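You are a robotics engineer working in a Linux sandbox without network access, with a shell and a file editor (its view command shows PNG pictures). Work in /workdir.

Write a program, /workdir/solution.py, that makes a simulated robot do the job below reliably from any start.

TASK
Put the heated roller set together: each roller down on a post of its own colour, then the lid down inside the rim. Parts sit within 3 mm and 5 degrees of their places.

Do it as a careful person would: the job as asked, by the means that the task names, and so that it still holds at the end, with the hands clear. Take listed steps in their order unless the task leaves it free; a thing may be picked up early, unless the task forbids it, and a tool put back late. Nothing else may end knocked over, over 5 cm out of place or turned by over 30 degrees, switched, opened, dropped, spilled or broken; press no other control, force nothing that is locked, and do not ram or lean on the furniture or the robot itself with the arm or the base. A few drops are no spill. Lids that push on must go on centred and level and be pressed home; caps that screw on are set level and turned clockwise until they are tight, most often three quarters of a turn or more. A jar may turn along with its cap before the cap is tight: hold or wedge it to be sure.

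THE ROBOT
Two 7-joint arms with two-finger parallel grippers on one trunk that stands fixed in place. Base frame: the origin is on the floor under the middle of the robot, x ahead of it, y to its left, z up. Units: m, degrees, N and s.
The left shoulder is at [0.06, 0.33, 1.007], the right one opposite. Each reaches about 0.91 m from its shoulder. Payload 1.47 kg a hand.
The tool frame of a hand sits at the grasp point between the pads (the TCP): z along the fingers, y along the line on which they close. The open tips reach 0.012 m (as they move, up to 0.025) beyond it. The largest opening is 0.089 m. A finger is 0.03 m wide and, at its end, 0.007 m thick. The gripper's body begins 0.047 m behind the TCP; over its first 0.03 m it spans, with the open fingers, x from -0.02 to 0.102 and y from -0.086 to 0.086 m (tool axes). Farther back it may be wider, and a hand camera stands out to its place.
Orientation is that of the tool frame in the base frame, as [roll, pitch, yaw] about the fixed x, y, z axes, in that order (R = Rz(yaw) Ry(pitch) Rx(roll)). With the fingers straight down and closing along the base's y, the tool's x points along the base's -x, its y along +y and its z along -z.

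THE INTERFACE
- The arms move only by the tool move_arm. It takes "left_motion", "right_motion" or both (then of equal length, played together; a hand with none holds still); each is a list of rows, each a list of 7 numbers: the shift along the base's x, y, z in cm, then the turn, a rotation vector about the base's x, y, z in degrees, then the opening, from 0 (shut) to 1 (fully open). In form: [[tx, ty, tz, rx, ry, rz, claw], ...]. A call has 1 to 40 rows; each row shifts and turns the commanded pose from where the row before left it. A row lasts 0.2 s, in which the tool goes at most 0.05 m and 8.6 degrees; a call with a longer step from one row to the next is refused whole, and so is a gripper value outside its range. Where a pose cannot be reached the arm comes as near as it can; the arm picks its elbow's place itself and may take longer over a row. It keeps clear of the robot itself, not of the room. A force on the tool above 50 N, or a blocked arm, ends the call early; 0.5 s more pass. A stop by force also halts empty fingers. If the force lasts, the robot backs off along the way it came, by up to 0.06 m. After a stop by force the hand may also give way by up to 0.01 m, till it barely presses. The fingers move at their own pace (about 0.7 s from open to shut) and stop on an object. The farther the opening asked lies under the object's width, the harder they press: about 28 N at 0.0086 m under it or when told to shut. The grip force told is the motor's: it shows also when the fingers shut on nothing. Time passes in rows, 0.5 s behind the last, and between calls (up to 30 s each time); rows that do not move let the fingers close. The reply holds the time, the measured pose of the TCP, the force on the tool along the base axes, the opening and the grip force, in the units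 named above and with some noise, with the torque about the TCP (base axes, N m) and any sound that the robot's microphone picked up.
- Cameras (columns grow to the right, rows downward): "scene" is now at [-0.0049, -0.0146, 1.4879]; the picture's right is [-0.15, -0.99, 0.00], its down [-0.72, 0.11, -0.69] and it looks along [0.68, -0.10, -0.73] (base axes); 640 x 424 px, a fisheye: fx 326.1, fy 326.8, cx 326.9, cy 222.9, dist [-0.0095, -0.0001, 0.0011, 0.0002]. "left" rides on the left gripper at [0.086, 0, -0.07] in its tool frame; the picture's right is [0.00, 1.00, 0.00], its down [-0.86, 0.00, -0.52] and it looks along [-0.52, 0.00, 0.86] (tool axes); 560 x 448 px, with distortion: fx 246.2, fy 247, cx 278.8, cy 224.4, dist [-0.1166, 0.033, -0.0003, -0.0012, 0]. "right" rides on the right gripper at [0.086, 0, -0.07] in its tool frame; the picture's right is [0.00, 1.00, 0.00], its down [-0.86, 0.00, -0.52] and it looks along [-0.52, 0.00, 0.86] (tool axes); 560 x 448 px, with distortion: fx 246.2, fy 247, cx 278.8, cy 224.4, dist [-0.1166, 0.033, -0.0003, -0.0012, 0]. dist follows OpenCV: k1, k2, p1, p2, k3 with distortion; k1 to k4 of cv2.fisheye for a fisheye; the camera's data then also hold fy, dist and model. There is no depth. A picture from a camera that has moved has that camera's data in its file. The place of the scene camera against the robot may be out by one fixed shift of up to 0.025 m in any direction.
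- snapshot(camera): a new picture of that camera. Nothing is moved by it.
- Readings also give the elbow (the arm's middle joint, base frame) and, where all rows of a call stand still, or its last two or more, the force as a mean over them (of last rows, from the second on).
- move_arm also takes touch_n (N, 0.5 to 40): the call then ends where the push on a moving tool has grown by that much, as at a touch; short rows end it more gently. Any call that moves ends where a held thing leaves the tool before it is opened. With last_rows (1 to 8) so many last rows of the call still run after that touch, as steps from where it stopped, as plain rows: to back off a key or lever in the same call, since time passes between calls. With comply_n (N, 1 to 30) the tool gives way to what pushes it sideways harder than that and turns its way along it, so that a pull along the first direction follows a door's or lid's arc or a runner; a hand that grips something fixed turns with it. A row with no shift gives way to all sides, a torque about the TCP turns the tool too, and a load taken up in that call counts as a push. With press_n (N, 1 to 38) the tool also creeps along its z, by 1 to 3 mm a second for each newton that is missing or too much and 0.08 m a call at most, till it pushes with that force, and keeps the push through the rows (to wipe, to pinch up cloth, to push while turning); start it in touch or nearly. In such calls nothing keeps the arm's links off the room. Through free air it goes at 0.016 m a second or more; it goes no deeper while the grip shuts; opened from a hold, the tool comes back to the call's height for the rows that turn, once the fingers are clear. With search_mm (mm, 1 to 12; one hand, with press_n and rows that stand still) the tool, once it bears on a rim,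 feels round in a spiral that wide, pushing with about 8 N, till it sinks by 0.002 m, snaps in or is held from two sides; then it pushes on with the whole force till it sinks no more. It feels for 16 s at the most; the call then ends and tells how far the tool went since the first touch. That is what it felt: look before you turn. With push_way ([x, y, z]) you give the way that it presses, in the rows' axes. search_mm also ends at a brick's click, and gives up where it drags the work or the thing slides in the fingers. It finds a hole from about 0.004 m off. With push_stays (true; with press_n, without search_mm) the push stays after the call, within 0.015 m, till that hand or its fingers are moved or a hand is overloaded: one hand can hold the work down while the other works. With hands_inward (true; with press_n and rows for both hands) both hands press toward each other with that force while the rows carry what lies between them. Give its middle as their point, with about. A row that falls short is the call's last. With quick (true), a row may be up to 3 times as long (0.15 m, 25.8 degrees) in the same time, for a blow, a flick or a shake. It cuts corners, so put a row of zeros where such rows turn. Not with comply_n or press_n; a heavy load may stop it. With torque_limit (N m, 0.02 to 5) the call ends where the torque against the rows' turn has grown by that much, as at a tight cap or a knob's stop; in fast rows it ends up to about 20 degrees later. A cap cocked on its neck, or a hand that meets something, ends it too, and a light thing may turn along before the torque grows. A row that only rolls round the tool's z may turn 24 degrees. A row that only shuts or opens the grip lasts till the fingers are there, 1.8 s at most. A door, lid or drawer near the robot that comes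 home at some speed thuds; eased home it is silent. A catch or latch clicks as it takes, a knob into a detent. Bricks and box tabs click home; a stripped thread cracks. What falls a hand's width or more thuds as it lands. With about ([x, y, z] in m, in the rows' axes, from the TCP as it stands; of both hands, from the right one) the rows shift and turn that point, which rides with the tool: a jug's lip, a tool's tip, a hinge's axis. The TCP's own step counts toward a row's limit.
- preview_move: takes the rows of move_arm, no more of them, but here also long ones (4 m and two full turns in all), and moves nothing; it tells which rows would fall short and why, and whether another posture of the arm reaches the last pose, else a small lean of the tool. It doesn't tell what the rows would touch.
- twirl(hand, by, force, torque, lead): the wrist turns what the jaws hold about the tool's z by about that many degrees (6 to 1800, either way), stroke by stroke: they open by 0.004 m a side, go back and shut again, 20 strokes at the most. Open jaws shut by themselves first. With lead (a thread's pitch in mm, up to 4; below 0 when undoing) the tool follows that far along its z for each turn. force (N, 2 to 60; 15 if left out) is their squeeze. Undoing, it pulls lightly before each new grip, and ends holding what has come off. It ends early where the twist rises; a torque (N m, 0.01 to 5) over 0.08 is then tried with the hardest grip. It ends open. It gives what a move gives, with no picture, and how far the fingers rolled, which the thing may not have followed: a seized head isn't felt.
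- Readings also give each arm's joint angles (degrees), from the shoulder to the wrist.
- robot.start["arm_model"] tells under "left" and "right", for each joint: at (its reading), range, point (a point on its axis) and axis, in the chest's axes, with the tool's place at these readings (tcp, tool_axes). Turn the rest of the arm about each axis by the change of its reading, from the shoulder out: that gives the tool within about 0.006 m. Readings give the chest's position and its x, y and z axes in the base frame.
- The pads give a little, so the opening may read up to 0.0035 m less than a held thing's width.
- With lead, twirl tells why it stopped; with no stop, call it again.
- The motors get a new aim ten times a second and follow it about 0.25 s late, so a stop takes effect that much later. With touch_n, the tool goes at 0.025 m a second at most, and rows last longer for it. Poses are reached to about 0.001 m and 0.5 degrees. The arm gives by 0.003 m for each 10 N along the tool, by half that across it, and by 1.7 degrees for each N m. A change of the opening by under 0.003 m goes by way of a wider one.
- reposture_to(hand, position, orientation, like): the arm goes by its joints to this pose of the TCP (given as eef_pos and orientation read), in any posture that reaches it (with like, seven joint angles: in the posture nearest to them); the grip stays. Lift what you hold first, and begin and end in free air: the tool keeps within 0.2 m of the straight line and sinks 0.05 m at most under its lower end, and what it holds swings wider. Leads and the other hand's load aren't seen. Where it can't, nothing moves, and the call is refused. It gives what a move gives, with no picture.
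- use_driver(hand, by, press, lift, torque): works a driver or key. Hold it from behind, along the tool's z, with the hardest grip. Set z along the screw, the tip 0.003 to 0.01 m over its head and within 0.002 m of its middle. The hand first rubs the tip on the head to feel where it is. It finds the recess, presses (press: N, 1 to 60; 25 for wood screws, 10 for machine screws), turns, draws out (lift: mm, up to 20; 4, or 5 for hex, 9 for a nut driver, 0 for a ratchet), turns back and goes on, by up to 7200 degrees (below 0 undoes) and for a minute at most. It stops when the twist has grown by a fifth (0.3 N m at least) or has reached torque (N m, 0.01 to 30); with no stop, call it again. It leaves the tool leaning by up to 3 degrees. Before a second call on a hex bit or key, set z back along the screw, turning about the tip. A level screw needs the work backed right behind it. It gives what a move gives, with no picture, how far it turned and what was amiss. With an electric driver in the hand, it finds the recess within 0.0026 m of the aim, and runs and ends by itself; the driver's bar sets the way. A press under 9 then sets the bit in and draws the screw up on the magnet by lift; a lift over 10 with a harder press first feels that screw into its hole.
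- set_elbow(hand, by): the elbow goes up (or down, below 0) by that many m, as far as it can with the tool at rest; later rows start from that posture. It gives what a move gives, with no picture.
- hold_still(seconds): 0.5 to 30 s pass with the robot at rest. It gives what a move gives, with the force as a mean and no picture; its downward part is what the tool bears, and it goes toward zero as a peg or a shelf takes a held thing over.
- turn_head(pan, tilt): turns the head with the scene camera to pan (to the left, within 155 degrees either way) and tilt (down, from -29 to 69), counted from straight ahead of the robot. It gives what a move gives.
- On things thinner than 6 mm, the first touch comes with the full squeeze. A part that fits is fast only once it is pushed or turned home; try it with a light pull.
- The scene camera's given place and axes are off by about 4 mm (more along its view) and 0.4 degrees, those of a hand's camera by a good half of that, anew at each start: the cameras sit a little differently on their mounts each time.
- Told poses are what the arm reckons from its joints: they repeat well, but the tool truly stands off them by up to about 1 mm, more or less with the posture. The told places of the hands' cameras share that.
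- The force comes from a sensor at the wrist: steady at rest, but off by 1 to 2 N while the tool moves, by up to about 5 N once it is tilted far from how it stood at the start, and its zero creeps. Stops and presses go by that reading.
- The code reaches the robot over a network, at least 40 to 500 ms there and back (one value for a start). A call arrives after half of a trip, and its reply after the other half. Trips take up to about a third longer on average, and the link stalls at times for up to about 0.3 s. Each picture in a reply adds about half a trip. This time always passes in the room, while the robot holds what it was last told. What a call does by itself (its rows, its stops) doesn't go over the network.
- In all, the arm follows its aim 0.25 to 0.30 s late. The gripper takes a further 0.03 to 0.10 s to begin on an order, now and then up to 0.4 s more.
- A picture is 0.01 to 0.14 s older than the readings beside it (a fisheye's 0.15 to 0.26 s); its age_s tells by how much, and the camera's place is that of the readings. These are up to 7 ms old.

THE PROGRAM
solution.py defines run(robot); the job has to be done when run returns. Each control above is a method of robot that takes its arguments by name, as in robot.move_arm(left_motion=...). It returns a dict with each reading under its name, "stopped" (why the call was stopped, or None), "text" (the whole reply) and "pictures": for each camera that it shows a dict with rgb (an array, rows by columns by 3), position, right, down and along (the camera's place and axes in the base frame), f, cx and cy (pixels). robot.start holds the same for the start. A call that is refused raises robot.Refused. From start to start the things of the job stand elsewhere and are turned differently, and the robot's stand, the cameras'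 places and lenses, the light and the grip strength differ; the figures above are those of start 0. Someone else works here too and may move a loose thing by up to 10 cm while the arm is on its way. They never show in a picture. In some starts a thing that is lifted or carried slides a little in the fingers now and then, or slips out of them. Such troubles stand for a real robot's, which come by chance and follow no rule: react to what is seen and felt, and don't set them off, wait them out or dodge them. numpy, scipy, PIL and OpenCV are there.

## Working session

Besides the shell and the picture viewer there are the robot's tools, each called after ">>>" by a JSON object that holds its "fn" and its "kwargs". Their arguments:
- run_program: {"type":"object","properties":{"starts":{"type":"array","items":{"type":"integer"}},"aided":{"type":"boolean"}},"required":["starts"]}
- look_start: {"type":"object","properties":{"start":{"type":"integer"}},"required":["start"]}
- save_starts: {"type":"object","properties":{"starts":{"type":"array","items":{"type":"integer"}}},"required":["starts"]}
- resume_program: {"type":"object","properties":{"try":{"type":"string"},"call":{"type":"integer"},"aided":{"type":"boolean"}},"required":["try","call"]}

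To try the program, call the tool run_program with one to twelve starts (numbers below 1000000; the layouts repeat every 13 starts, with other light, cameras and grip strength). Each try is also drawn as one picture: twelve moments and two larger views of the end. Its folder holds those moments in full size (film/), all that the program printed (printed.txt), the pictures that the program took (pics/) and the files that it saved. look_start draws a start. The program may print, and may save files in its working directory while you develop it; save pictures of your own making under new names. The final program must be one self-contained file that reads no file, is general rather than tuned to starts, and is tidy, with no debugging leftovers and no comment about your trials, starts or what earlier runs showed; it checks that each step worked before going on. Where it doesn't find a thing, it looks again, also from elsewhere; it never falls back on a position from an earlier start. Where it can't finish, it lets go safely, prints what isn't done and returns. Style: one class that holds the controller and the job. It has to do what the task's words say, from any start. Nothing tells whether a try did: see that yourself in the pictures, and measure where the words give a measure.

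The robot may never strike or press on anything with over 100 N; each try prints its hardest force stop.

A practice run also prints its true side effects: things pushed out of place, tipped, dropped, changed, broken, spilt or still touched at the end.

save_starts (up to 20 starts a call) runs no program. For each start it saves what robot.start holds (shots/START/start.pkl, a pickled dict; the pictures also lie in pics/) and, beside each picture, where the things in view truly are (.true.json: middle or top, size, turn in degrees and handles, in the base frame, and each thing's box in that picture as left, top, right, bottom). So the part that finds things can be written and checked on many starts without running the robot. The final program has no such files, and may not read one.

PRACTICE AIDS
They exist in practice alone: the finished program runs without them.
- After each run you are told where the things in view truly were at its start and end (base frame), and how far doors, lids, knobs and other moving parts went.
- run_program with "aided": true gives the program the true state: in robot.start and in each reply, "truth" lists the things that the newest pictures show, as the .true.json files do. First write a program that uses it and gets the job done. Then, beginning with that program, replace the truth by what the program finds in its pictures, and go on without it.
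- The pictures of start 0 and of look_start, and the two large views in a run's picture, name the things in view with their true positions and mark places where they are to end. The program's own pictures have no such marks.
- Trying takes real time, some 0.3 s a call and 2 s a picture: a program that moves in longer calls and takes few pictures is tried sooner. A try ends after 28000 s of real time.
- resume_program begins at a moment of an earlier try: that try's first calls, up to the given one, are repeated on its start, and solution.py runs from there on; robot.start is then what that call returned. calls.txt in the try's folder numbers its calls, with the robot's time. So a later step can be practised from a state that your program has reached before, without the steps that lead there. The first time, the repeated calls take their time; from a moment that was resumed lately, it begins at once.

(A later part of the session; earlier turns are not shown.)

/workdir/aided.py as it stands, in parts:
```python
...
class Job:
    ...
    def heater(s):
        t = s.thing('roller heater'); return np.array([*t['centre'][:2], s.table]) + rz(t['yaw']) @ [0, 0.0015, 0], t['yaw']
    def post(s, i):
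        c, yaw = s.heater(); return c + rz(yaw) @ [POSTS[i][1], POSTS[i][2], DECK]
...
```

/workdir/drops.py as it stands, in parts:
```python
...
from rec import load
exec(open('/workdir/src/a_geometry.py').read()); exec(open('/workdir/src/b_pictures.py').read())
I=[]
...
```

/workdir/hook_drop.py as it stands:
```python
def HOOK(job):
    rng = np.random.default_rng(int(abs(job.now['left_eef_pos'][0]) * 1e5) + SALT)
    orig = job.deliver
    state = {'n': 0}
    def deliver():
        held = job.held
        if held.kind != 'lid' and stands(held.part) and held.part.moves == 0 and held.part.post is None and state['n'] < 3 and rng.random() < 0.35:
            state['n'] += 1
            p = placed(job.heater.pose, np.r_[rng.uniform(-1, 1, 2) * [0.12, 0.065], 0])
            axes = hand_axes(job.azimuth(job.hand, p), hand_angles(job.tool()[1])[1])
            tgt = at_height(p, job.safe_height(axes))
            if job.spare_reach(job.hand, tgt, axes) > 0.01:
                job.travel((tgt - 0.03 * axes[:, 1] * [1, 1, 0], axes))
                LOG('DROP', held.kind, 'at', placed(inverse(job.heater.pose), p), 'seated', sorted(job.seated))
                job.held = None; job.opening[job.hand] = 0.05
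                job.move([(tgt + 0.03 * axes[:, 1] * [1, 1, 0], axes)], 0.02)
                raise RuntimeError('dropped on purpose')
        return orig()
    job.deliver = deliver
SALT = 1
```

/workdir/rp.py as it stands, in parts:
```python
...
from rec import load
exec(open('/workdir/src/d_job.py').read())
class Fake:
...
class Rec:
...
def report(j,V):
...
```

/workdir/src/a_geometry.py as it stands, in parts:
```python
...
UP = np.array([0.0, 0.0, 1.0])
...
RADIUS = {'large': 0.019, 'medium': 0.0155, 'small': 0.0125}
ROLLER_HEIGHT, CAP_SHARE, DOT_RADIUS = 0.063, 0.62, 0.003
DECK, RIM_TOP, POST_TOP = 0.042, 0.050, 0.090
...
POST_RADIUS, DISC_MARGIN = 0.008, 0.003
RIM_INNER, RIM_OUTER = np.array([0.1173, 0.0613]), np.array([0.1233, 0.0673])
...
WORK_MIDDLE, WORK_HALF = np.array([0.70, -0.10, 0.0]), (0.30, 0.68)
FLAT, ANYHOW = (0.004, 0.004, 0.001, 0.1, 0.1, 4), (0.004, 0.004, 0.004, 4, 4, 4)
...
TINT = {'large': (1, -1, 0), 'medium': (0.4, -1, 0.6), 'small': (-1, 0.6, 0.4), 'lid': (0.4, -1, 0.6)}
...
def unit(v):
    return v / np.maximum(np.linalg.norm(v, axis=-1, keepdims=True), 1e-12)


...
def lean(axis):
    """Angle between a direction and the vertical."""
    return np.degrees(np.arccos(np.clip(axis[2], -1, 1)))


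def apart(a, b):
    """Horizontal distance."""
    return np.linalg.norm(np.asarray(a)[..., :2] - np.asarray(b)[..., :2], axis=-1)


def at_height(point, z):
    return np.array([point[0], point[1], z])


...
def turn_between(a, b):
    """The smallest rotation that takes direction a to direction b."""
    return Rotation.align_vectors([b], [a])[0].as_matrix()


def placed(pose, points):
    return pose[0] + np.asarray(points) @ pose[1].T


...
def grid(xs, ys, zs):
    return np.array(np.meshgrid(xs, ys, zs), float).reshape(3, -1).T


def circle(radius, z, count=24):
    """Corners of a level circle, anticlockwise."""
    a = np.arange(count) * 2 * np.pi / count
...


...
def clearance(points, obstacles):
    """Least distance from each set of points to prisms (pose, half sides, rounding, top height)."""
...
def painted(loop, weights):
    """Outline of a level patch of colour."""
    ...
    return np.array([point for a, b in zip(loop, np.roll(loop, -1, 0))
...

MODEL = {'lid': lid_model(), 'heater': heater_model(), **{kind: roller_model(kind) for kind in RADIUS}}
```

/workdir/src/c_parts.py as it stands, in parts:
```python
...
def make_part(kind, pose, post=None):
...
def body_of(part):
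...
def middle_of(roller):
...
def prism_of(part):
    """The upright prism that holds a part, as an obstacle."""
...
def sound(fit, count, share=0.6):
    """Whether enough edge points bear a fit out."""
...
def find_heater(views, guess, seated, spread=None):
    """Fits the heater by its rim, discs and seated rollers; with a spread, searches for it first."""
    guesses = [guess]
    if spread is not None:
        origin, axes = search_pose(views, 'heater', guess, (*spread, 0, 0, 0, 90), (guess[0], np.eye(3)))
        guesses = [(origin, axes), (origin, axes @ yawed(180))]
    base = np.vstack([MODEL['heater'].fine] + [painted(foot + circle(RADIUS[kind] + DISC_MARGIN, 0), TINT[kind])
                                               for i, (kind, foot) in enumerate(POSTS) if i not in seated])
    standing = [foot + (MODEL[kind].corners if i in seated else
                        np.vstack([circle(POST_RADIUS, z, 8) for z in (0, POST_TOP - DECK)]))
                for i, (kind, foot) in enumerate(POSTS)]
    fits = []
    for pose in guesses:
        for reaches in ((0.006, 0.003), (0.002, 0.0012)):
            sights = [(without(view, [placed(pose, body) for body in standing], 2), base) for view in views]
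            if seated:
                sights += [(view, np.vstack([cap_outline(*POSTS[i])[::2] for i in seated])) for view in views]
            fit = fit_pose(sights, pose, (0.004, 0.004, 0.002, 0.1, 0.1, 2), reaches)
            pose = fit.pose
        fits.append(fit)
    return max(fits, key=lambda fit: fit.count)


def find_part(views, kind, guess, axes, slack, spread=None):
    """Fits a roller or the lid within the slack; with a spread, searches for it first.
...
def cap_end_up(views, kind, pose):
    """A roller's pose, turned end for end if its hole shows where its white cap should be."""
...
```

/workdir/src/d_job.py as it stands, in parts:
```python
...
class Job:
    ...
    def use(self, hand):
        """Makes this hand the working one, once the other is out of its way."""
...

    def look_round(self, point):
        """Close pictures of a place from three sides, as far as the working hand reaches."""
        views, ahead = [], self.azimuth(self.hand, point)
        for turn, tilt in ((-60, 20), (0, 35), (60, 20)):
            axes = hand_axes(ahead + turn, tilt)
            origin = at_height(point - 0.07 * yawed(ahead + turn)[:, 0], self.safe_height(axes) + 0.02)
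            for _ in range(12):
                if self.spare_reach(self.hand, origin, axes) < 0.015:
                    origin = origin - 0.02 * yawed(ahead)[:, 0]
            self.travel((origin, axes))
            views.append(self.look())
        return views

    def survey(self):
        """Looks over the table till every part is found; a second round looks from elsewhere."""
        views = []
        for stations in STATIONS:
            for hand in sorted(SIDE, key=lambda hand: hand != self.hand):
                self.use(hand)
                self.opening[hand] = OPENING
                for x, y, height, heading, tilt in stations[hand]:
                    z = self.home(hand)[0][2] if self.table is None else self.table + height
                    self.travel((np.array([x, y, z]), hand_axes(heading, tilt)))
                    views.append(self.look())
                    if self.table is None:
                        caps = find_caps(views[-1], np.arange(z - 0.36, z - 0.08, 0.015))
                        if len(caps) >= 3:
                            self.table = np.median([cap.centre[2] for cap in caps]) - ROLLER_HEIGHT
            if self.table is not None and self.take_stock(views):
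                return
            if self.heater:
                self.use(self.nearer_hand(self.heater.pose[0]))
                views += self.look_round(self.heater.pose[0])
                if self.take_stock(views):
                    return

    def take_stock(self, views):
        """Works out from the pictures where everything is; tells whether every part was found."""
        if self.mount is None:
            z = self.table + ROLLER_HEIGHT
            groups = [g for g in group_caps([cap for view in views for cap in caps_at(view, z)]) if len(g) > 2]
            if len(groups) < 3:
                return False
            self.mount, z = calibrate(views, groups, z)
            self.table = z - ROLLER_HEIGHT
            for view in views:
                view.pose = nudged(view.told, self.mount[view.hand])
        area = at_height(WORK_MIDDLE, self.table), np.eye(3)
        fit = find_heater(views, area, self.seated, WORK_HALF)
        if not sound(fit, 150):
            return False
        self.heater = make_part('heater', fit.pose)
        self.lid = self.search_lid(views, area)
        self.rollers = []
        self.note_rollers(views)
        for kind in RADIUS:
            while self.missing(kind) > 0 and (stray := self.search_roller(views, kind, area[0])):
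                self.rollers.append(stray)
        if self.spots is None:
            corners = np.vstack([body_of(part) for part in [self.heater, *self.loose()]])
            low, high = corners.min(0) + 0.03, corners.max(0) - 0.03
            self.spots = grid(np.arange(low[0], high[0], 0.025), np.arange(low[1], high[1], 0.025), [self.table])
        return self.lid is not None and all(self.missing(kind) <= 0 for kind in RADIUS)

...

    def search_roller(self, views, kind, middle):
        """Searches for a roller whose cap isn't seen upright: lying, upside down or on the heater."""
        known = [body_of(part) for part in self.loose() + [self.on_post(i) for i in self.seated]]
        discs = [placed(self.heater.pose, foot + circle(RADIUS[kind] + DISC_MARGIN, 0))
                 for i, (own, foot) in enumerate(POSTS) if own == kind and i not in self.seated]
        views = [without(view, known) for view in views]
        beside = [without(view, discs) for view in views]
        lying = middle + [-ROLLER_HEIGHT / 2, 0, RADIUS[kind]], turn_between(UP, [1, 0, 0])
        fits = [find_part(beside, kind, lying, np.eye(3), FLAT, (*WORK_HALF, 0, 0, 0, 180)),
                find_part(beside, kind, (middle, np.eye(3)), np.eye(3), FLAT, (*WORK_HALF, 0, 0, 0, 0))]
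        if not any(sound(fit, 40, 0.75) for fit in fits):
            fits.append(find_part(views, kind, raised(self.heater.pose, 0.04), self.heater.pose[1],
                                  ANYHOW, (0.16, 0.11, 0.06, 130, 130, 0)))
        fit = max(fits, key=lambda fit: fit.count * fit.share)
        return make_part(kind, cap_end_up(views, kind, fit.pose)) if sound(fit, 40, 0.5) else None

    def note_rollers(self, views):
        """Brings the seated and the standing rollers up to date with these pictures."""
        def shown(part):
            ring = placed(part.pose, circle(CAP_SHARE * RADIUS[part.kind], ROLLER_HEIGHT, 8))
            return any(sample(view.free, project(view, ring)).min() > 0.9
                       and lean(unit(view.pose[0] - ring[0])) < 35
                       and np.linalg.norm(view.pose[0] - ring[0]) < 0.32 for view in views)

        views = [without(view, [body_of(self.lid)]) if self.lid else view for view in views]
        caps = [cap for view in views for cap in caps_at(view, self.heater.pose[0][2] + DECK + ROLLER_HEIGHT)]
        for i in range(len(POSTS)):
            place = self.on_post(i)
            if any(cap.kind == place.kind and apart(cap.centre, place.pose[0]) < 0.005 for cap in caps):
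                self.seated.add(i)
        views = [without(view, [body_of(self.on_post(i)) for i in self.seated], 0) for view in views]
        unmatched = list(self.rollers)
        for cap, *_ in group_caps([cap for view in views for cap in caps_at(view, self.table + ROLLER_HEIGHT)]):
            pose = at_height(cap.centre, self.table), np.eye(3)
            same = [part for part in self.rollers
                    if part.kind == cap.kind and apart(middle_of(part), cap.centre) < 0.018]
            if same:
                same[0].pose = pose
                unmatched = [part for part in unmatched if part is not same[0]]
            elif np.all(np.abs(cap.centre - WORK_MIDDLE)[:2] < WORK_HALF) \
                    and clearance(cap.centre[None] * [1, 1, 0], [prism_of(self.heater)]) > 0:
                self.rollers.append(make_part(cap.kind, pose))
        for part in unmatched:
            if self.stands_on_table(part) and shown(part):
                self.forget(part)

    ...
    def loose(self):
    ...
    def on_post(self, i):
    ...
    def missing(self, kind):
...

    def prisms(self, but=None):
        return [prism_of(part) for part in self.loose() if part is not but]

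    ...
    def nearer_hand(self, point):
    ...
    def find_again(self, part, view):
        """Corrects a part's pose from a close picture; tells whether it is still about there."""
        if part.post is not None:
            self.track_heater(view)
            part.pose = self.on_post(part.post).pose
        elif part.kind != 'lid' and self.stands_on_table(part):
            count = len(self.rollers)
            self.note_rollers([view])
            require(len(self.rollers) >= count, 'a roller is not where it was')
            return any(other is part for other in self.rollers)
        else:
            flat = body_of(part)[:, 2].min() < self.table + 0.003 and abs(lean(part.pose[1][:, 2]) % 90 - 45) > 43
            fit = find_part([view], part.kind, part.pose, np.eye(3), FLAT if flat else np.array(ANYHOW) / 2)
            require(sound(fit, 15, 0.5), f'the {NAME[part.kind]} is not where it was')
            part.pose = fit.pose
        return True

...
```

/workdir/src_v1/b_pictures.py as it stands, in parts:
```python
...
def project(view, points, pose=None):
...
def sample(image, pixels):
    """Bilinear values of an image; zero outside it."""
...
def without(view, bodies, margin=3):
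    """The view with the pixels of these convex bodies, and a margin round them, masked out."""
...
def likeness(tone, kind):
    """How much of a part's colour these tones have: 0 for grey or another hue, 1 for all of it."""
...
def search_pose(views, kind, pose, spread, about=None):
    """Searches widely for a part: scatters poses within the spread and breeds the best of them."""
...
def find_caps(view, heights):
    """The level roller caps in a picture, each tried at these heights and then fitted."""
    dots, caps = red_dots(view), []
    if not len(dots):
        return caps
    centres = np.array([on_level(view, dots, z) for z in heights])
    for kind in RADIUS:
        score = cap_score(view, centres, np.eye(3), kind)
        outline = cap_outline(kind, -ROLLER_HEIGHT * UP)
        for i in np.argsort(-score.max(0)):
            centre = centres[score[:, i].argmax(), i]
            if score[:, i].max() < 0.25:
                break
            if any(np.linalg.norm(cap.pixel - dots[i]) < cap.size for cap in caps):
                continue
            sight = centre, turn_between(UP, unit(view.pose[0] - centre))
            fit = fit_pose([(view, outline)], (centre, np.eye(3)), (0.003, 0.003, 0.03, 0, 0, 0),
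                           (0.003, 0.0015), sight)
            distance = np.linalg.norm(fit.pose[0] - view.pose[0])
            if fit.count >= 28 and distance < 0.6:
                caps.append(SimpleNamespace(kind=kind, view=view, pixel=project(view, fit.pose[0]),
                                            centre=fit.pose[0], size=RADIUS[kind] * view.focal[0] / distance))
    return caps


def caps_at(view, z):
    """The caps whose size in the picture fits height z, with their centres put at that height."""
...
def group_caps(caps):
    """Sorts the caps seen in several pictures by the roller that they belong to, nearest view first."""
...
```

```bash
cd /workdir && python - <<'EOF'
def sub(path, old, new, count=1):
    s=open(path).read()
    assert s.count(old)>=1, old
    open(path,'w').write(s.replace(old,new,count))
A,B,C,D='src/a_geometry.py','src/b_pictures.py','src/c_parts.py','src/d_job.py'
s=open(D).read()
a=s.index('    def search_roller(');b=s.index('    def note_rollers(')
s=s[:a]+'''    def stray_places(self, views, kind):
        """Where the pictures agree on a roller's colour that nothing known accounts for, likeliest first."""
        xs, ys = (np.arange(-half, half, 0.006) for half in WORK_HALF)
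        points = grid(xs, ys, [self.table + RADIUS[kind]]) + WORK_MIDDLE
        xs, ys = (np.arange(-half, half, 0.005) for half in RIM_OUTER + 0.015)
        points = np.vstack([points[clearance(points[:, None], [prism_of(self.heater)]) > 0.006],
                            placed(self.heater.pose, grid(xs, ys, DECK + np.arange(0.016, 0.09, 0.012)))])
        support = np.zeros(len(points))
        for view in views:
            view = without(view, self.coloured(kind) + self.upright_bodies(), 1)
            image = cv2.blur(view.free * (likeness(view.tone, kind) - 0.55), (5, 5))
            support += sample(image, project(view, points))
        places = []
        while support.max() > 0.3 and len(places) < 3:
            places.append(points[support.argmax()])
            support[np.linalg.norm(points - places[-1], axis=1) < 0.04] = 0
        return places

    def search_roller(self, views, kind, point):
        """Searches near a point for a roller that lies, leans, stands upside down or stands in the heater."""
        beside = clearance(point[None] * [1, 1, 0], [prism_of(self.heater)])
        bodies = self.upright_bodies() + ([body_of(self.heater)] if beside > 0 else [])
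        views = [without(view, [body for body in bodies if apart(view.pose[0], body.mean(0))
                                < apart(view.pose[0], point) - 0.01], 1) for view in views
                 if np.linalg.norm(view.pose[0] - point) < 0.45]
        plain = [without(view, self.coloured(kind), 1) for view in views]
        lying = at_height(point, self.table + RADIUS[kind]) - [ROLLER_HEIGHT / 2, 0, 0], turn_between(UP, [1, 0, 0])
        tries = [(lying, FLAT, (0.03, 0.03, 0, 0, 0, 180)),
                 ((at_height(point, self.table), np.eye(3)), FLAT, (0.02, 0.02, 0, 0, 0, 0))] * (beside > 0)
        tries += [((point - ROLLER_HEIGHT / 2 * UP, np.eye(3)), ANYHOW, (0.022, 0.022, 0.022, tilt, tilt, 0))
                  for tilt in (25, 70, 130) if beside < 0.05]
        fits = []
        for guess, slack, spread in tries:
            pose = search_pose(plain, kind, guess, spread, (placed(guess, ROLLER_HEIGHT / 2 * UP), np.eye(3)))
            fits.append(find_part(views, kind, cap_end_up(views, kind, pose), np.eye(3), slack))
            fits[-1].merit = fits[-1].count * fits[-1].share * (1.2 if slack is FLAT else 1)
        fit = max(fits, key=lambda fit: fit.merit)
        DBG.append([(f.count, round(f.share,2), round(lean(f.pose[1][:,2]))) for f in fits])
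        return make_part(kind, fit.pose) if sound(fit, 40, 0.5) else None

'''+s[b:]
open(D,'w').write(s)
sub(D,'''    def prisms(self, but=None):''','''    def upright_bodies(self):
        """Corners of the parts and posts, which may hide a stray roller."""
        return [body_of(part) for part in self.loose()] + [placed(self.heater.pose, on_deck(i, i in self.seated))
                                                           for i in range(len(POSTS))]

    def coloured(self, kind):
        """Corners of all that is known to have about this roller's colour."""
        parts = [part for part in self.loose() if TINT[part.kind] == TINT[kind]]
        parts += [self.on_post(i) for i in self.seated if POSTS[i][0] == kind]
        return [body_of(part) for part in parts] + [placed(self.heater.pose, disc(i))
                                                    for i, (own, _) in enumerate(POSTS) if own == kind]

    def prisms(self, but=None):''')
sub(A,'''MODEL = {''','''def disc(i):
    """Corners of the coloured disc under a post."""
    kind, foot = POSTS[i]
    return foot + circle(RADIUS[kind] + DISC_MARGIN, 0)


def on_deck(i, seated):
    """Corners of a post, or of the roller that is seated on it."""
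    kind, foot = POSTS[i]
    return foot + (MODEL[kind].corners if seated else np.vstack([circle(POST_RADIUS, z, 8) for z in (0, POST_TOP - DECK)]))


MODEL = {''')
sub(C,'''    base = np.vstack([MODEL['heater'].fine] + [painted(foot + circle(RADIUS[kind] + DISC_MARGIN, 0), TINT[kind])
                                               for i, (kind, foot) in enumerate(POSTS) if i not in seated])
    standing = [foot + (MODEL[kind].corners if i in seated else
                        np.vstack([circle(POST_RADIUS, z, 8) for z in (0, POST_TOP - DECK)]))
                for i, (kind, foot) in enumerate(POSTS)]
''','''    base = np.vstack([MODEL['heater'].fine] + [painted(disc(i), TINT[kind])
                                               for i, (kind, _) in enumerate(POSTS) if i not in seated])
    standing = [on_deck(i, i in seated) for i in range(len(POSTS))]
''')
sub(D,'''        for kind in RADIUS:
            while self.missing(kind) > 0 and (stray := self.search_roller(views, kind, area[0])):
                self.rollers.append(stray)
''','')
EOF
cat > t14.py <<'EOF'
from rp import *
import rp
DBG=rp.DBG=[]
for d in sys.argv[1:]:
    r=Rec(d); j=r.j
    for a,b,l in r.stocks[1:]:
        V=r.views(a,b)
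        if len(V) not in (8,11): continue
        j.seated=set(eval(re.search(r'seated=(\[.*?\])',l).group(1)))
        ok=j.take_stock(V); t=time.time(); s=''
        for k in RADIUS:
            if j.missing(k)<=0: continue
            P=j.stray_places(V,k); 
            for p in P:
                if j.missing(k)<=0: break
                q=j.search_roller(V,k,p); s+=f"\n      {k} {p*1000} {DBG[-1]}".replace('np.int64','').replace('np.float64','')
                if q: j.rollers.append(q)
        print(d[5:],a,b,len(V),f'{time.time()-t:.0f}s',s,report(j,V))
EOF
(python t14.py runs/010_start{0,10,3,4} > o1.txt 2>&1 &  python t14.py runs/010_start{5,6,7,8} > o2.txt 2>&1; wait); cat o1.txt o2.txt
```

```text
Traceback (most recent call last):
  File "/workdir/t14.py", line 16, in <module>
    q=j.search_roller(V,k,p); s+=f"\n      {k} {p*1000} {DBG[-1]}".replace('np.int64','').replace('np.float64','')
  File "<string>", line 233, in search_roller
TypeError: can't multiply sequence by non-int of type 'numpy.bool'
Traceback (most recent call last):
  File "/workdir/t14.py", line 16, in <module>
    q=j.search_roller(V,k,p); s+=f"\n      {k} {p*1000} {DBG[-1]}".replace('np.int64','').replace('np.float64','')
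  File "<string>", line 233, in search_roller
TypeError: can't multiply sequence by non-int of type 'numpy.bool'
```

```bash
cd /workdir && sed -i 's/0, 0, 0, 0))\] \* (beside > 0)/0, 0, 0, 0))] if beside > 0 else []/' src/d_job.py && (python t14.py runs/010_start{0,10,3,4} > o1.txt 2>&1 &  python t14.py runs/010_start{5,6,7,8} > o2.txt 2>&1; wait); cat o1.txt o2.txt
```

```text
010_start0 28 45 8 8s 
      large [ 716.46 -209.61  797.86] [((255), (0.97), 0), ((254), (0.97), 0), ((257), (0.98), 0)] 
    large roller [ 723. -230.  813.] tilt 0 err 1.1 lean 0
010_start0 85 102 8 0s  
010_start0 127 144 8 6s 
      medium [ 735.99 -302.51  797.69] [((95), (0.48), 11), ((128), (0.96), 82), ((128), (0.96), 82)] 
    medium roller [ 728. -318.  802.] tilt 82 err 1.3 lean 82
010_start0 150 167 8 5s 
      medium [ 736.01 -302.54  797.84] [((111), (0.56), 12), ((132), (0.97), 82), ((132), (0.97), 81)] 
    medium roller [ 728. -318.  802.] tilt 82 err 0.8 lean 82
010_start10 28 45 8 6s 
      large [ 651.34 -301.22  797.03] [((87), (0.6), 51), ((152), (0.95), 90), ((119), (0.51), 10)] 
    large roller [ 650. -331.  801.] tilt 90 err 1.4 lean 90
010_start3 28 45 8 4s 
      large [ 657.45 -336.61  810.49] [((194), (0.95), 0), ((195), (0.95), 0), ((193), (0.95), 0)] 
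    large roller [ 644. -337.  813.] tilt 0 err 1.7 lean 0
010_start3 51 68 8 5s 
      large [ 657.37 -336.7   810.34] [((204), (0.97), 0), ((203), (0.97), 0), ((204), (0.97), 0)] 
    large roller [ 644. -337.  813.] tilt 0 err 1.6 lean 0
010_start3 136 153 8 4s 
      medium [ 612.4 -364.5  798.6] [((164), (0.92), 1), ((163), (0.91), 1), ((163), (0.91), 1)] 
    medium roller [ 625. -363.  813.] tilt 0 err 1.0 lean 1
010_start3 177 194 8 4s 
      medium [ 658.   -186.    756.16] [((383), (0.82), 90), ((64), (0.3), 180)] 
    medium roller [ 650. -207.  756.] tilt 90 err 1.3 lean 90
010_start4 71 88 8 12s 
      medium [ 778.   -288.    755.98] [((107), (0.89), 90), ((21), (0.23), 180), ((49), (0.61), 158), ((105), (0.88), 89), ((104), (0.87), 89)] 
    medium roller [ 770. -304.  756.] tilt 90 err 1.3 lean 90
010_start5 76 93 8 4s 
      medium [538.   138.   754.22] [((186), (0.83), 90), ((96), (0.53), 180)] 
    medium roller [545. 118. 756.] tilt 90 err 2.5 lean 90
010_start6 27 44 8 0s  
010_start6 68 85 8 9s 
      large [ 691.37 -168.49  799.7 ] [((432), (0.98), 0), ((432), (0.98), 0), ((431), (0.98), 0)] 
    large roller [ 695. -179.  813.] tilt 0 err 2.3 lean 0
010_start7 28 45 8 9s 
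      medium [748.   -84.   756.59] [((297), (0.84), 90), ((53), (0.23), 180)]
      small [ 628.   -186.    753.59] [((292), (0.93), 90), ((77), (0.42), 180)] 
    large roller [ 859. -162.  759.] tilt 90 err 77.4 MISSED
    medium roller [743. -86. 756.] tilt 90 err 0.6 lean 90
    small roller [ 619. -161.  753.] tilt 90 err 0.3 lean 90
    FALSE large [828.44 -92.19 772.59] post None lean 0
010_start8 59 76 8 6s 
      medium [674.84 -53.52 797.51] [((518), (0.99), 0), ((518), (0.99), 0), ((518), (0.99), 0)] 
    medium roller [683. -48. 813.] tilt 0 err 1.2 lean 0
010_start8 59 82 11 12s 
      medium [674.79 -53.67 797.47] [((760), (1.0), 0), ((760), (1.0), 0), ((762), (1.0), 0)] 
    medium roller [683. -48. 813.] tilt 0 err 1.1 lean 0
010_start8 111 128 8 18s 
      medium [674.28 -48.75 797.6 ] [((491), (0.96), 5), ((491), (0.96), 5), ((491), (0.96), 5)]
      medium [725.13 -52.55 797.57] [((491), (0.99), 18), ((491), (0.99), 18), ((491), (0.99), 18)] 
    medium roller [716. -53. 817.] tilt 18 err 1.1 lean 18
    medium roller [680. -47. 815.] tilt 5 err 0.9 lean 5
010_start8 111 135 11 21s 
      medium [674.21 -48.74 797.51] [((729), (0.97), 5), ((730), (0.97), 5), ((730), (0.97), 5)]
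      medium [719.54 -48.08 845.47] [((705), (0.99), 18), ((704), (0.99), 18), ((704), (0.98), 18)] 
    medium roller [716. -53. 817.] tilt 18 err 1.1 lean 18
    medium roller [680. -47. 815.] tilt 5 err 0.9 lean 5
010_start8 157 174 8 11s 
      medium [ 694.   -222.    755.42] [((167), (1.0), 90), ((100), (0.32), 0)]
      medium [720.81 -58.11 833.59] [((498), (1.0), 23), ((497), (0.99), 23), ((503), (1.0), 23)] 
    medium roller [715. -60. 817.] tilt 23 err 0.8 lean 23
    medium roller [ 712. -241.  756.] tilt 90 err 1.4 lean 90
```

```bash
cd /workdir && python - <<'EOF'
def sub(path, old, new, count=1):
    s=open(path).read()
    assert s.count(old)>=1, old
    open(path,'w').write(s.replace(old,new,count))
A,B,C,D='src/a_geometry.py','src/b_pictures.py','src/c_parts.py','src/d_job.py'
s=open(D).read()
a=s.index('    def search_roller(');b=s.index('    def note_rollers(')
s=s[:a]+'''    def unhidden(self, view, point, but=None):
        """The view without what stands in front of a point."""
        bodies = self.upright_bodies(but) + ([body_of(self.heater)] if self.beside_heater(point) > 0 else [])
        eye = view.pose[0]
        return without(view, [body for body in bodies if apart(eye, body.mean(0)) < apart(eye, point) - 0.01], 1)

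    def search_roller(self, views, kind, point):
        """Searches near a point for a roller that lies, leans, stands upside down or stands in the heater."""
        views = [self.unhidden(view, point) for view in views if np.linalg.norm(view.pose[0] - point) < 0.45]
        plain = [without(view, self.coloured(kind), 1) for view in views]
        half, tries, fits = ROLLER_HEIGHT / 2, [], []
        if self.beside_heater(point) > 0:
            lying = at_height(point, self.table + RADIUS[kind]) - [half, 0, 0], turn_between(UP, [1, 0, 0])
            tries += [(lying, FLAT, (0.03, 0.03, 0, 0, 0, 180)),
                      ((at_height(point, self.table), np.eye(3)), FLAT, (0.02, 0.02, 0, 0, 0, 0))]
        if self.beside_heater(point) < 0.05:
            tries += [((point - half * UP, np.eye(3)), ANYHOW, (0.025, 0.025, 0.022, tilt, tilt, 0))
                      for tilt in (25, 70, 130)]
        for guess, slack, spread in tries if views else []:
            pose = search_pose(plain, kind, guess, spread, (placed(guess, half * UP), np.eye(3)))
            fit = find_part(views, kind, cap_end_up(views, kind, pose), np.eye(3), slack)
            roller = make_part(kind, fit.pose)
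            known = self.rollers + [self.on_post(i) for i in self.seated]
            if sound(fit, 40, 0.68) and all(np.linalg.norm(middle_of(roller) - middle_of(other)) > 0.02
                                            for other in known):
                fits.append((fit.count * fit.share * (1.2 if slack is FLAT else 1), roller))
        return max(fits, key=lambda pair: pair[0])[1] if fits else None

    def find_stray(self, views, kind):
        """Finds one more roller of a kind, looking closer where the pictures don't settle it."""
        places = self.stray_places(views, kind)
        for closer, point in [(closer, point) for closer in (False, True) for point in places]:
            if closer:
                self.use(self.nearer_hand(point))
                views += self.look_round(point)
            if roller := self.search_roller(views, kind, point):
                return roller
        return None

'''+s[b:]
open(D,'w').write(s)
sub(D,'''            if self.table is not None and self.take_stock(views):
                return
            if self.heater:
                self.use(self.nearer_hand(self.heater.pose[0]))
                views += self.look_round(self.heater.pose[0])
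                if self.take_stock(views):
                    return
''','''            if self.table is not None and self.take_stock(views):
                return
''')
sub(D,'''        self.note_rollers(views)
        if self.spots''','''        self.note_rollers(views)
        for kind in RADIUS:
            while self.missing(kind) > 0 and (stray := self.find_stray(views, kind)):
                self.rollers.append(stray)
        if self.spots''')
sub(D,'''    def upright_bodies(self):
        """Corners of the parts and posts, which may hide a stray roller."""
        return [body_of(part) for part in self.loose()] + [placed(self.heater.pose, on_deck(i, i in self.seated))
                                                           for i in range(len(POSTS))]
''','''    def beside_heater(self, point):
        """How far a point lies outside the heater's outline."""
        return clearance(at_height(point, -1)[None], [prism_of(self.heater)])

    def upright_bodies(self, but=None):
        """Corners of the parts and posts, which may hide a stray roller."""
        return ([body_of(part) for part in self.loose() if part is not but]
                + [placed(self.heater.pose, on_deck(i, i in self.seated)) for i in range(len(POSTS))])
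''')
sub(D,'''            elif np.all(np.abs(cap.centre - WORK_MIDDLE)[:2] < WORK_HALF) \\
                    and clearance(cap.centre[None] * [1, 1, 0], [prism_of(self.heater)]) > 0:
''','''            elif np.all(np.abs(cap.centre - WORK_MIDDLE)[:2] < WORK_HALF) and self.beside_heater(cap.centre) > 0:
''')
sub(D,'''            fit = find_part([view], part.kind, part.pose, np.eye(3), FLAT if flat else np.array(ANYHOW) / 2)
''','''            view = view if part.kind == 'lid' else self.unhidden(view, middle_of(part), part)
            fit = find_part([view], part.kind, part.pose, np.eye(3), FLAT if flat else np.array(ANYHOW) / 2)
''')
sub(B,'''            distance = np.linalg.norm(fit.pose[0] - view.pose[0])
            if fit.count >= 28 and distance < 0.6:
''','''            distance = np.linalg.norm(fit.pose[0] - view.pose[0])
            wall = fit.pose[0] + 0.85 * RADIUS[kind] * unit(sight[1][:, 2] * [1, 1, 0]) - 0.012 * UP
            if fit.count >= 28 and distance < 0.6 and likeness(sample(view.tone, project(view, wall)), kind) > 0.3:
''')
EOF
cat > t14.py <<'EOF'
from rp import *
for d in sys.argv[1:]:
    r=Rec(d); j=r.j; j.look_round=lambda p:print('   look_round',p) or []
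    for a,b,l in r.stocks:
        V=r.views(a,b)
        if len(V) not in (8,11): continue
        j.seated=set(eval(re.search(r'seated=(\[.*?\])',l).group(1)))
        t=time.time(); ok=j.take_stock(V)
        print(d[5:],a,b,len(V),ok,f'{time.time()-t:.0f}s',[len(g) for g in group_caps([c for v in V for c in caps_at(v,j.table+0.063)])],report(j,V))
EOF
(python t14.py runs/010_start{0,10} > o1.txt 2>&1 &  python t14.py runs/010_start{5,7} > o2.txt 2>&1; wait); cat o1.txt o2.txt; python build.py --debug hook_drop.py
```

```text
010_start0 2 19 8 True 9s [6, 7, 5, 6, 5, 4, 3, 5] 
010_start0 28 45 8 True 21s [5, 5, 6, 6, 4, 5, 3] 
    large roller [ 723. -230.  813.] tilt 0 err 1.1 lean 0
010_start0 85 102 8 True 6s [5, 5, 6, 5, 5, 3] 
010_start0 127 144 8 True 16s [5, 5, 5, 3, 1] 
    medium roller [ 728. -318.  802.] tilt 82 err 1.4 lean 81
010_start0 150 167 8 True 16s [5, 5, 5, 3] 
    medium roller [ 728. -318.  802.] tilt 82 err 0.8 lean 82
010_start10 2 19 8 True 6s [6, 8, 6, 3, 6, 7, 6, 5] 
010_start10 28 45 8 True 11s [6, 8, 6, 6, 3, 7, 5] 
    large roller [ 650. -331.  801.] tilt 90 err 1.5 lean 89
010_start5 2 19 8 True 7s [8, 4, 5, 5, 7, 5, 6, 5] 
010_start5 76 93 8 True 17s [5, 5, 6, 4] 
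    medium roller [545. 118. 756.] tilt 90 err 2.5 lean 90
010_start7 2 19 8 True 6s [8, 8, 6, 5, 5, 5, 6, 4] 
010_start7 28 45 8 True 25s [8, 6, 5, 5, 6] 
    large roller [ 859. -162.  759.] tilt 90 err 1.6 lean 90
    medium roller [743. -86. 756.] tilt 90 err 0.6 lean 90
    small roller [ 619. -161.  753.] tilt 90 err 0.3 lean 90
1507 lines
```

>>> {"fn": "run_program", "kwargs": {"starts": [0,7,10], "aided": true}}

```text
start 0: the program ran to its end; ended at 478 s after 226 calls; force stops 0; side effects: none; picture: runs/011_start0/film.png
truly, at the start (base frame, m): roller heater middle [0.715, -0.224, 0.785], turned -78.0 degrees; large roller middle [0.729, -0.021, 0.771], turned -5.0 degrees; large roller middle [0.737, 0.184, 0.771], turned -75.0 degrees; medium roller middle [0.536, 0.121, 0.771], turned 137.0 degrees; medium roller middle [0.559, -0.066, 0.771], turned 157.0 degrees; medium roller middle [0.655, 0.168, 0.771], turned 79.0 degrees; medium roller middle [0.61, 0.037, 0.771], turned 63.0 degrees; small roller middle [0.885, 0.068, 0.771], turned -153.0 degrees; small roller middle [0.615, -0.411, 0.771], turned -160.0 degrees; heater lid middle [0.674, -0.545, 0.789], turned 21.0 degrees
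truly, at the end (base frame, m): roller heater middle [0.714, -0.224, 0.785], turned -78.0 degrees; large roller middle [0.727, -0.135, 0.813], turned -17.0 degrees; large roller middle [0.673, -0.147, 0.813], turned -60.0 degrees; medium roller middle [0.75, -0.245, 0.813], turned 103.0 degrees; medium roller middle [0.694, -0.256, 0.813], turned 106.0 degrees; medium roller middle [0.683, -0.202, 0.813], turned -11.0 degrees; medium roller middle [0.739, -0.19, 0.813], turned 48.0 degrees; small roller middle [0.76, -0.3, 0.813], turned 168.0 degrees; small roller middle [0.707, -0.311, 0.813], turned -152.0 degrees; heater lid middle [0.717, -0.223, 0.831], turned -78.0 degrees
Looking again, because dropped on purpose
Looking again, because dropped on purpose
The set is put together.

start 7: the program ran to its end; ended at 1124 s after 533 calls; force stops 0; side effects: none; picture: runs/011_start7/film.png
truly, at the start (base frame, m): roller heater middle [0.728, -0.312, 0.785], turned 1.0 degrees; large roller middle [0.534, -0.243, 0.771], turned 29.0 degrees; large roller middle [0.661, -0.054, 0.771], turned -132.0 degrees; medium roller middle [0.741, -0.13, 0.771], turned 21.0 degrees; medium roller middle [0.532, 0.004, 0.771], turned -152.0 degrees; medium roller middle [0.64, 0.013, 0.771], turned -77.0 degrees; medium roller middle [0.566, -0.135, 0.771], turned -114.0 degrees; small roller middle [0.728, -0.192, 0.771], turned 88.0 degrees; small roller middle [0.704, 0.114, 0.771], turned -66.0 degrees; heater lid middle [0.701, -0.547, 0.789], turned 156.0 degrees
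truly, at the end (base frame, m): roller heater middle [0.728, -0.312, 0.785], turned 1.0 degrees; large roller middle [0.645, -0.34, 0.813], turned -115.0 degrees; large roller middle [0.644, -0.284, 0.813], turned -125.0 degrees; medium roller middle [0.756, -0.281, 0.813], turned -5.0 degrees; medium roller middle [0.699, -0.282, 0.813], turned 177.0 degrees; medium roller middle [0.757, -0.337, 0.813], turned -72.0 degrees; medium roller middle [0.701, -0.338, 0.813], turned -135.0 degrees; small roller middle [0.813, -0.336, 0.813], turned -173.0 degrees; small roller middle [0.811, -0.279, 0.813], turned -97.0 degrees; heater lid middle [0.728, -0.31, 0.831], turned -178.0 degrees
Looking again, because dropped on purpose
Looking again, because the large roller is not where it was
Looking again, because the small roller is not where it was
Looking again, because the small roller is not where it was
Looking again, because dropped on purpose
Looking again, because dropped on purpose
The set is put together.

start 10: the program ran to its end; ended at 996 s after 457 calls; force stops 0; side effects: none; picture: runs/011_start10/film.png
truly, at the start (base frame, m): roller heater middle [0.712, -0.32, 0.785], turned 176.0 degrees; large roller middle [0.714, 0.082, 0.771], turned -164.0 degrees; large roller middle [0.619, -0.129, 0.771], turned -70.0 degrees; medium roller middle [0.826, -0.11, 0.771], turned 81.0 degrees; medium roller middle [0.723, -0.084, 0.771], turned -40.0 degrees; medium roller middle [0.543, -0.099, 0.771], turned -85.0 degrees; medium roller middle [0.897, 0.124, 0.771], turned 27.0 degrees; small roller middle [0.62, -0.024, 0.771], turned 146.0 degrees; small roller middle [0.533, 0.045, 0.771], turned -86.0 degrees; heater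 lid middle [0.636, -0.58, 0.789], turned 105.0 degrees
truly, at the end (base frame, m): roller heater middle [0.712, -0.32, 0.785], turned 176.0 degrees; large roller middle [0.798, -0.3, 0.813], turned -141.0 degrees; large roller middle [0.794, -0.355, 0.813], turned 121.0 degrees; medium roller middle [0.742, -0.296, 0.813], turned 59.0 degrees; medium roller middle [0.683, -0.349, 0.813], turned -63.0 degrees; medium roller middle [0.738, -0.353, 0.813], turned 17.0 degrees; medium roller middle [0.687, -0.292, 0.813], turned -14.0 degrees; small roller middle [0.631, -0.288, 0.813], turned 124.0 degrees; small roller middle [0.627, -0.344, 0.813], turned -123.0 degrees; heater lid middle [0.713, -0.322, 0.831], turned 176.0 degrees
Looking again, because the fingers did not close on the large roller
Looking again, because dropped on purpose
Looking again, because the large roller is not where it was
Looking again, because dropped on purpose
Looking again, because dropped on purpose
Looking again, because a roller is not where it was
Looking again, because the medium roller is not where it was
The set is put together.
```

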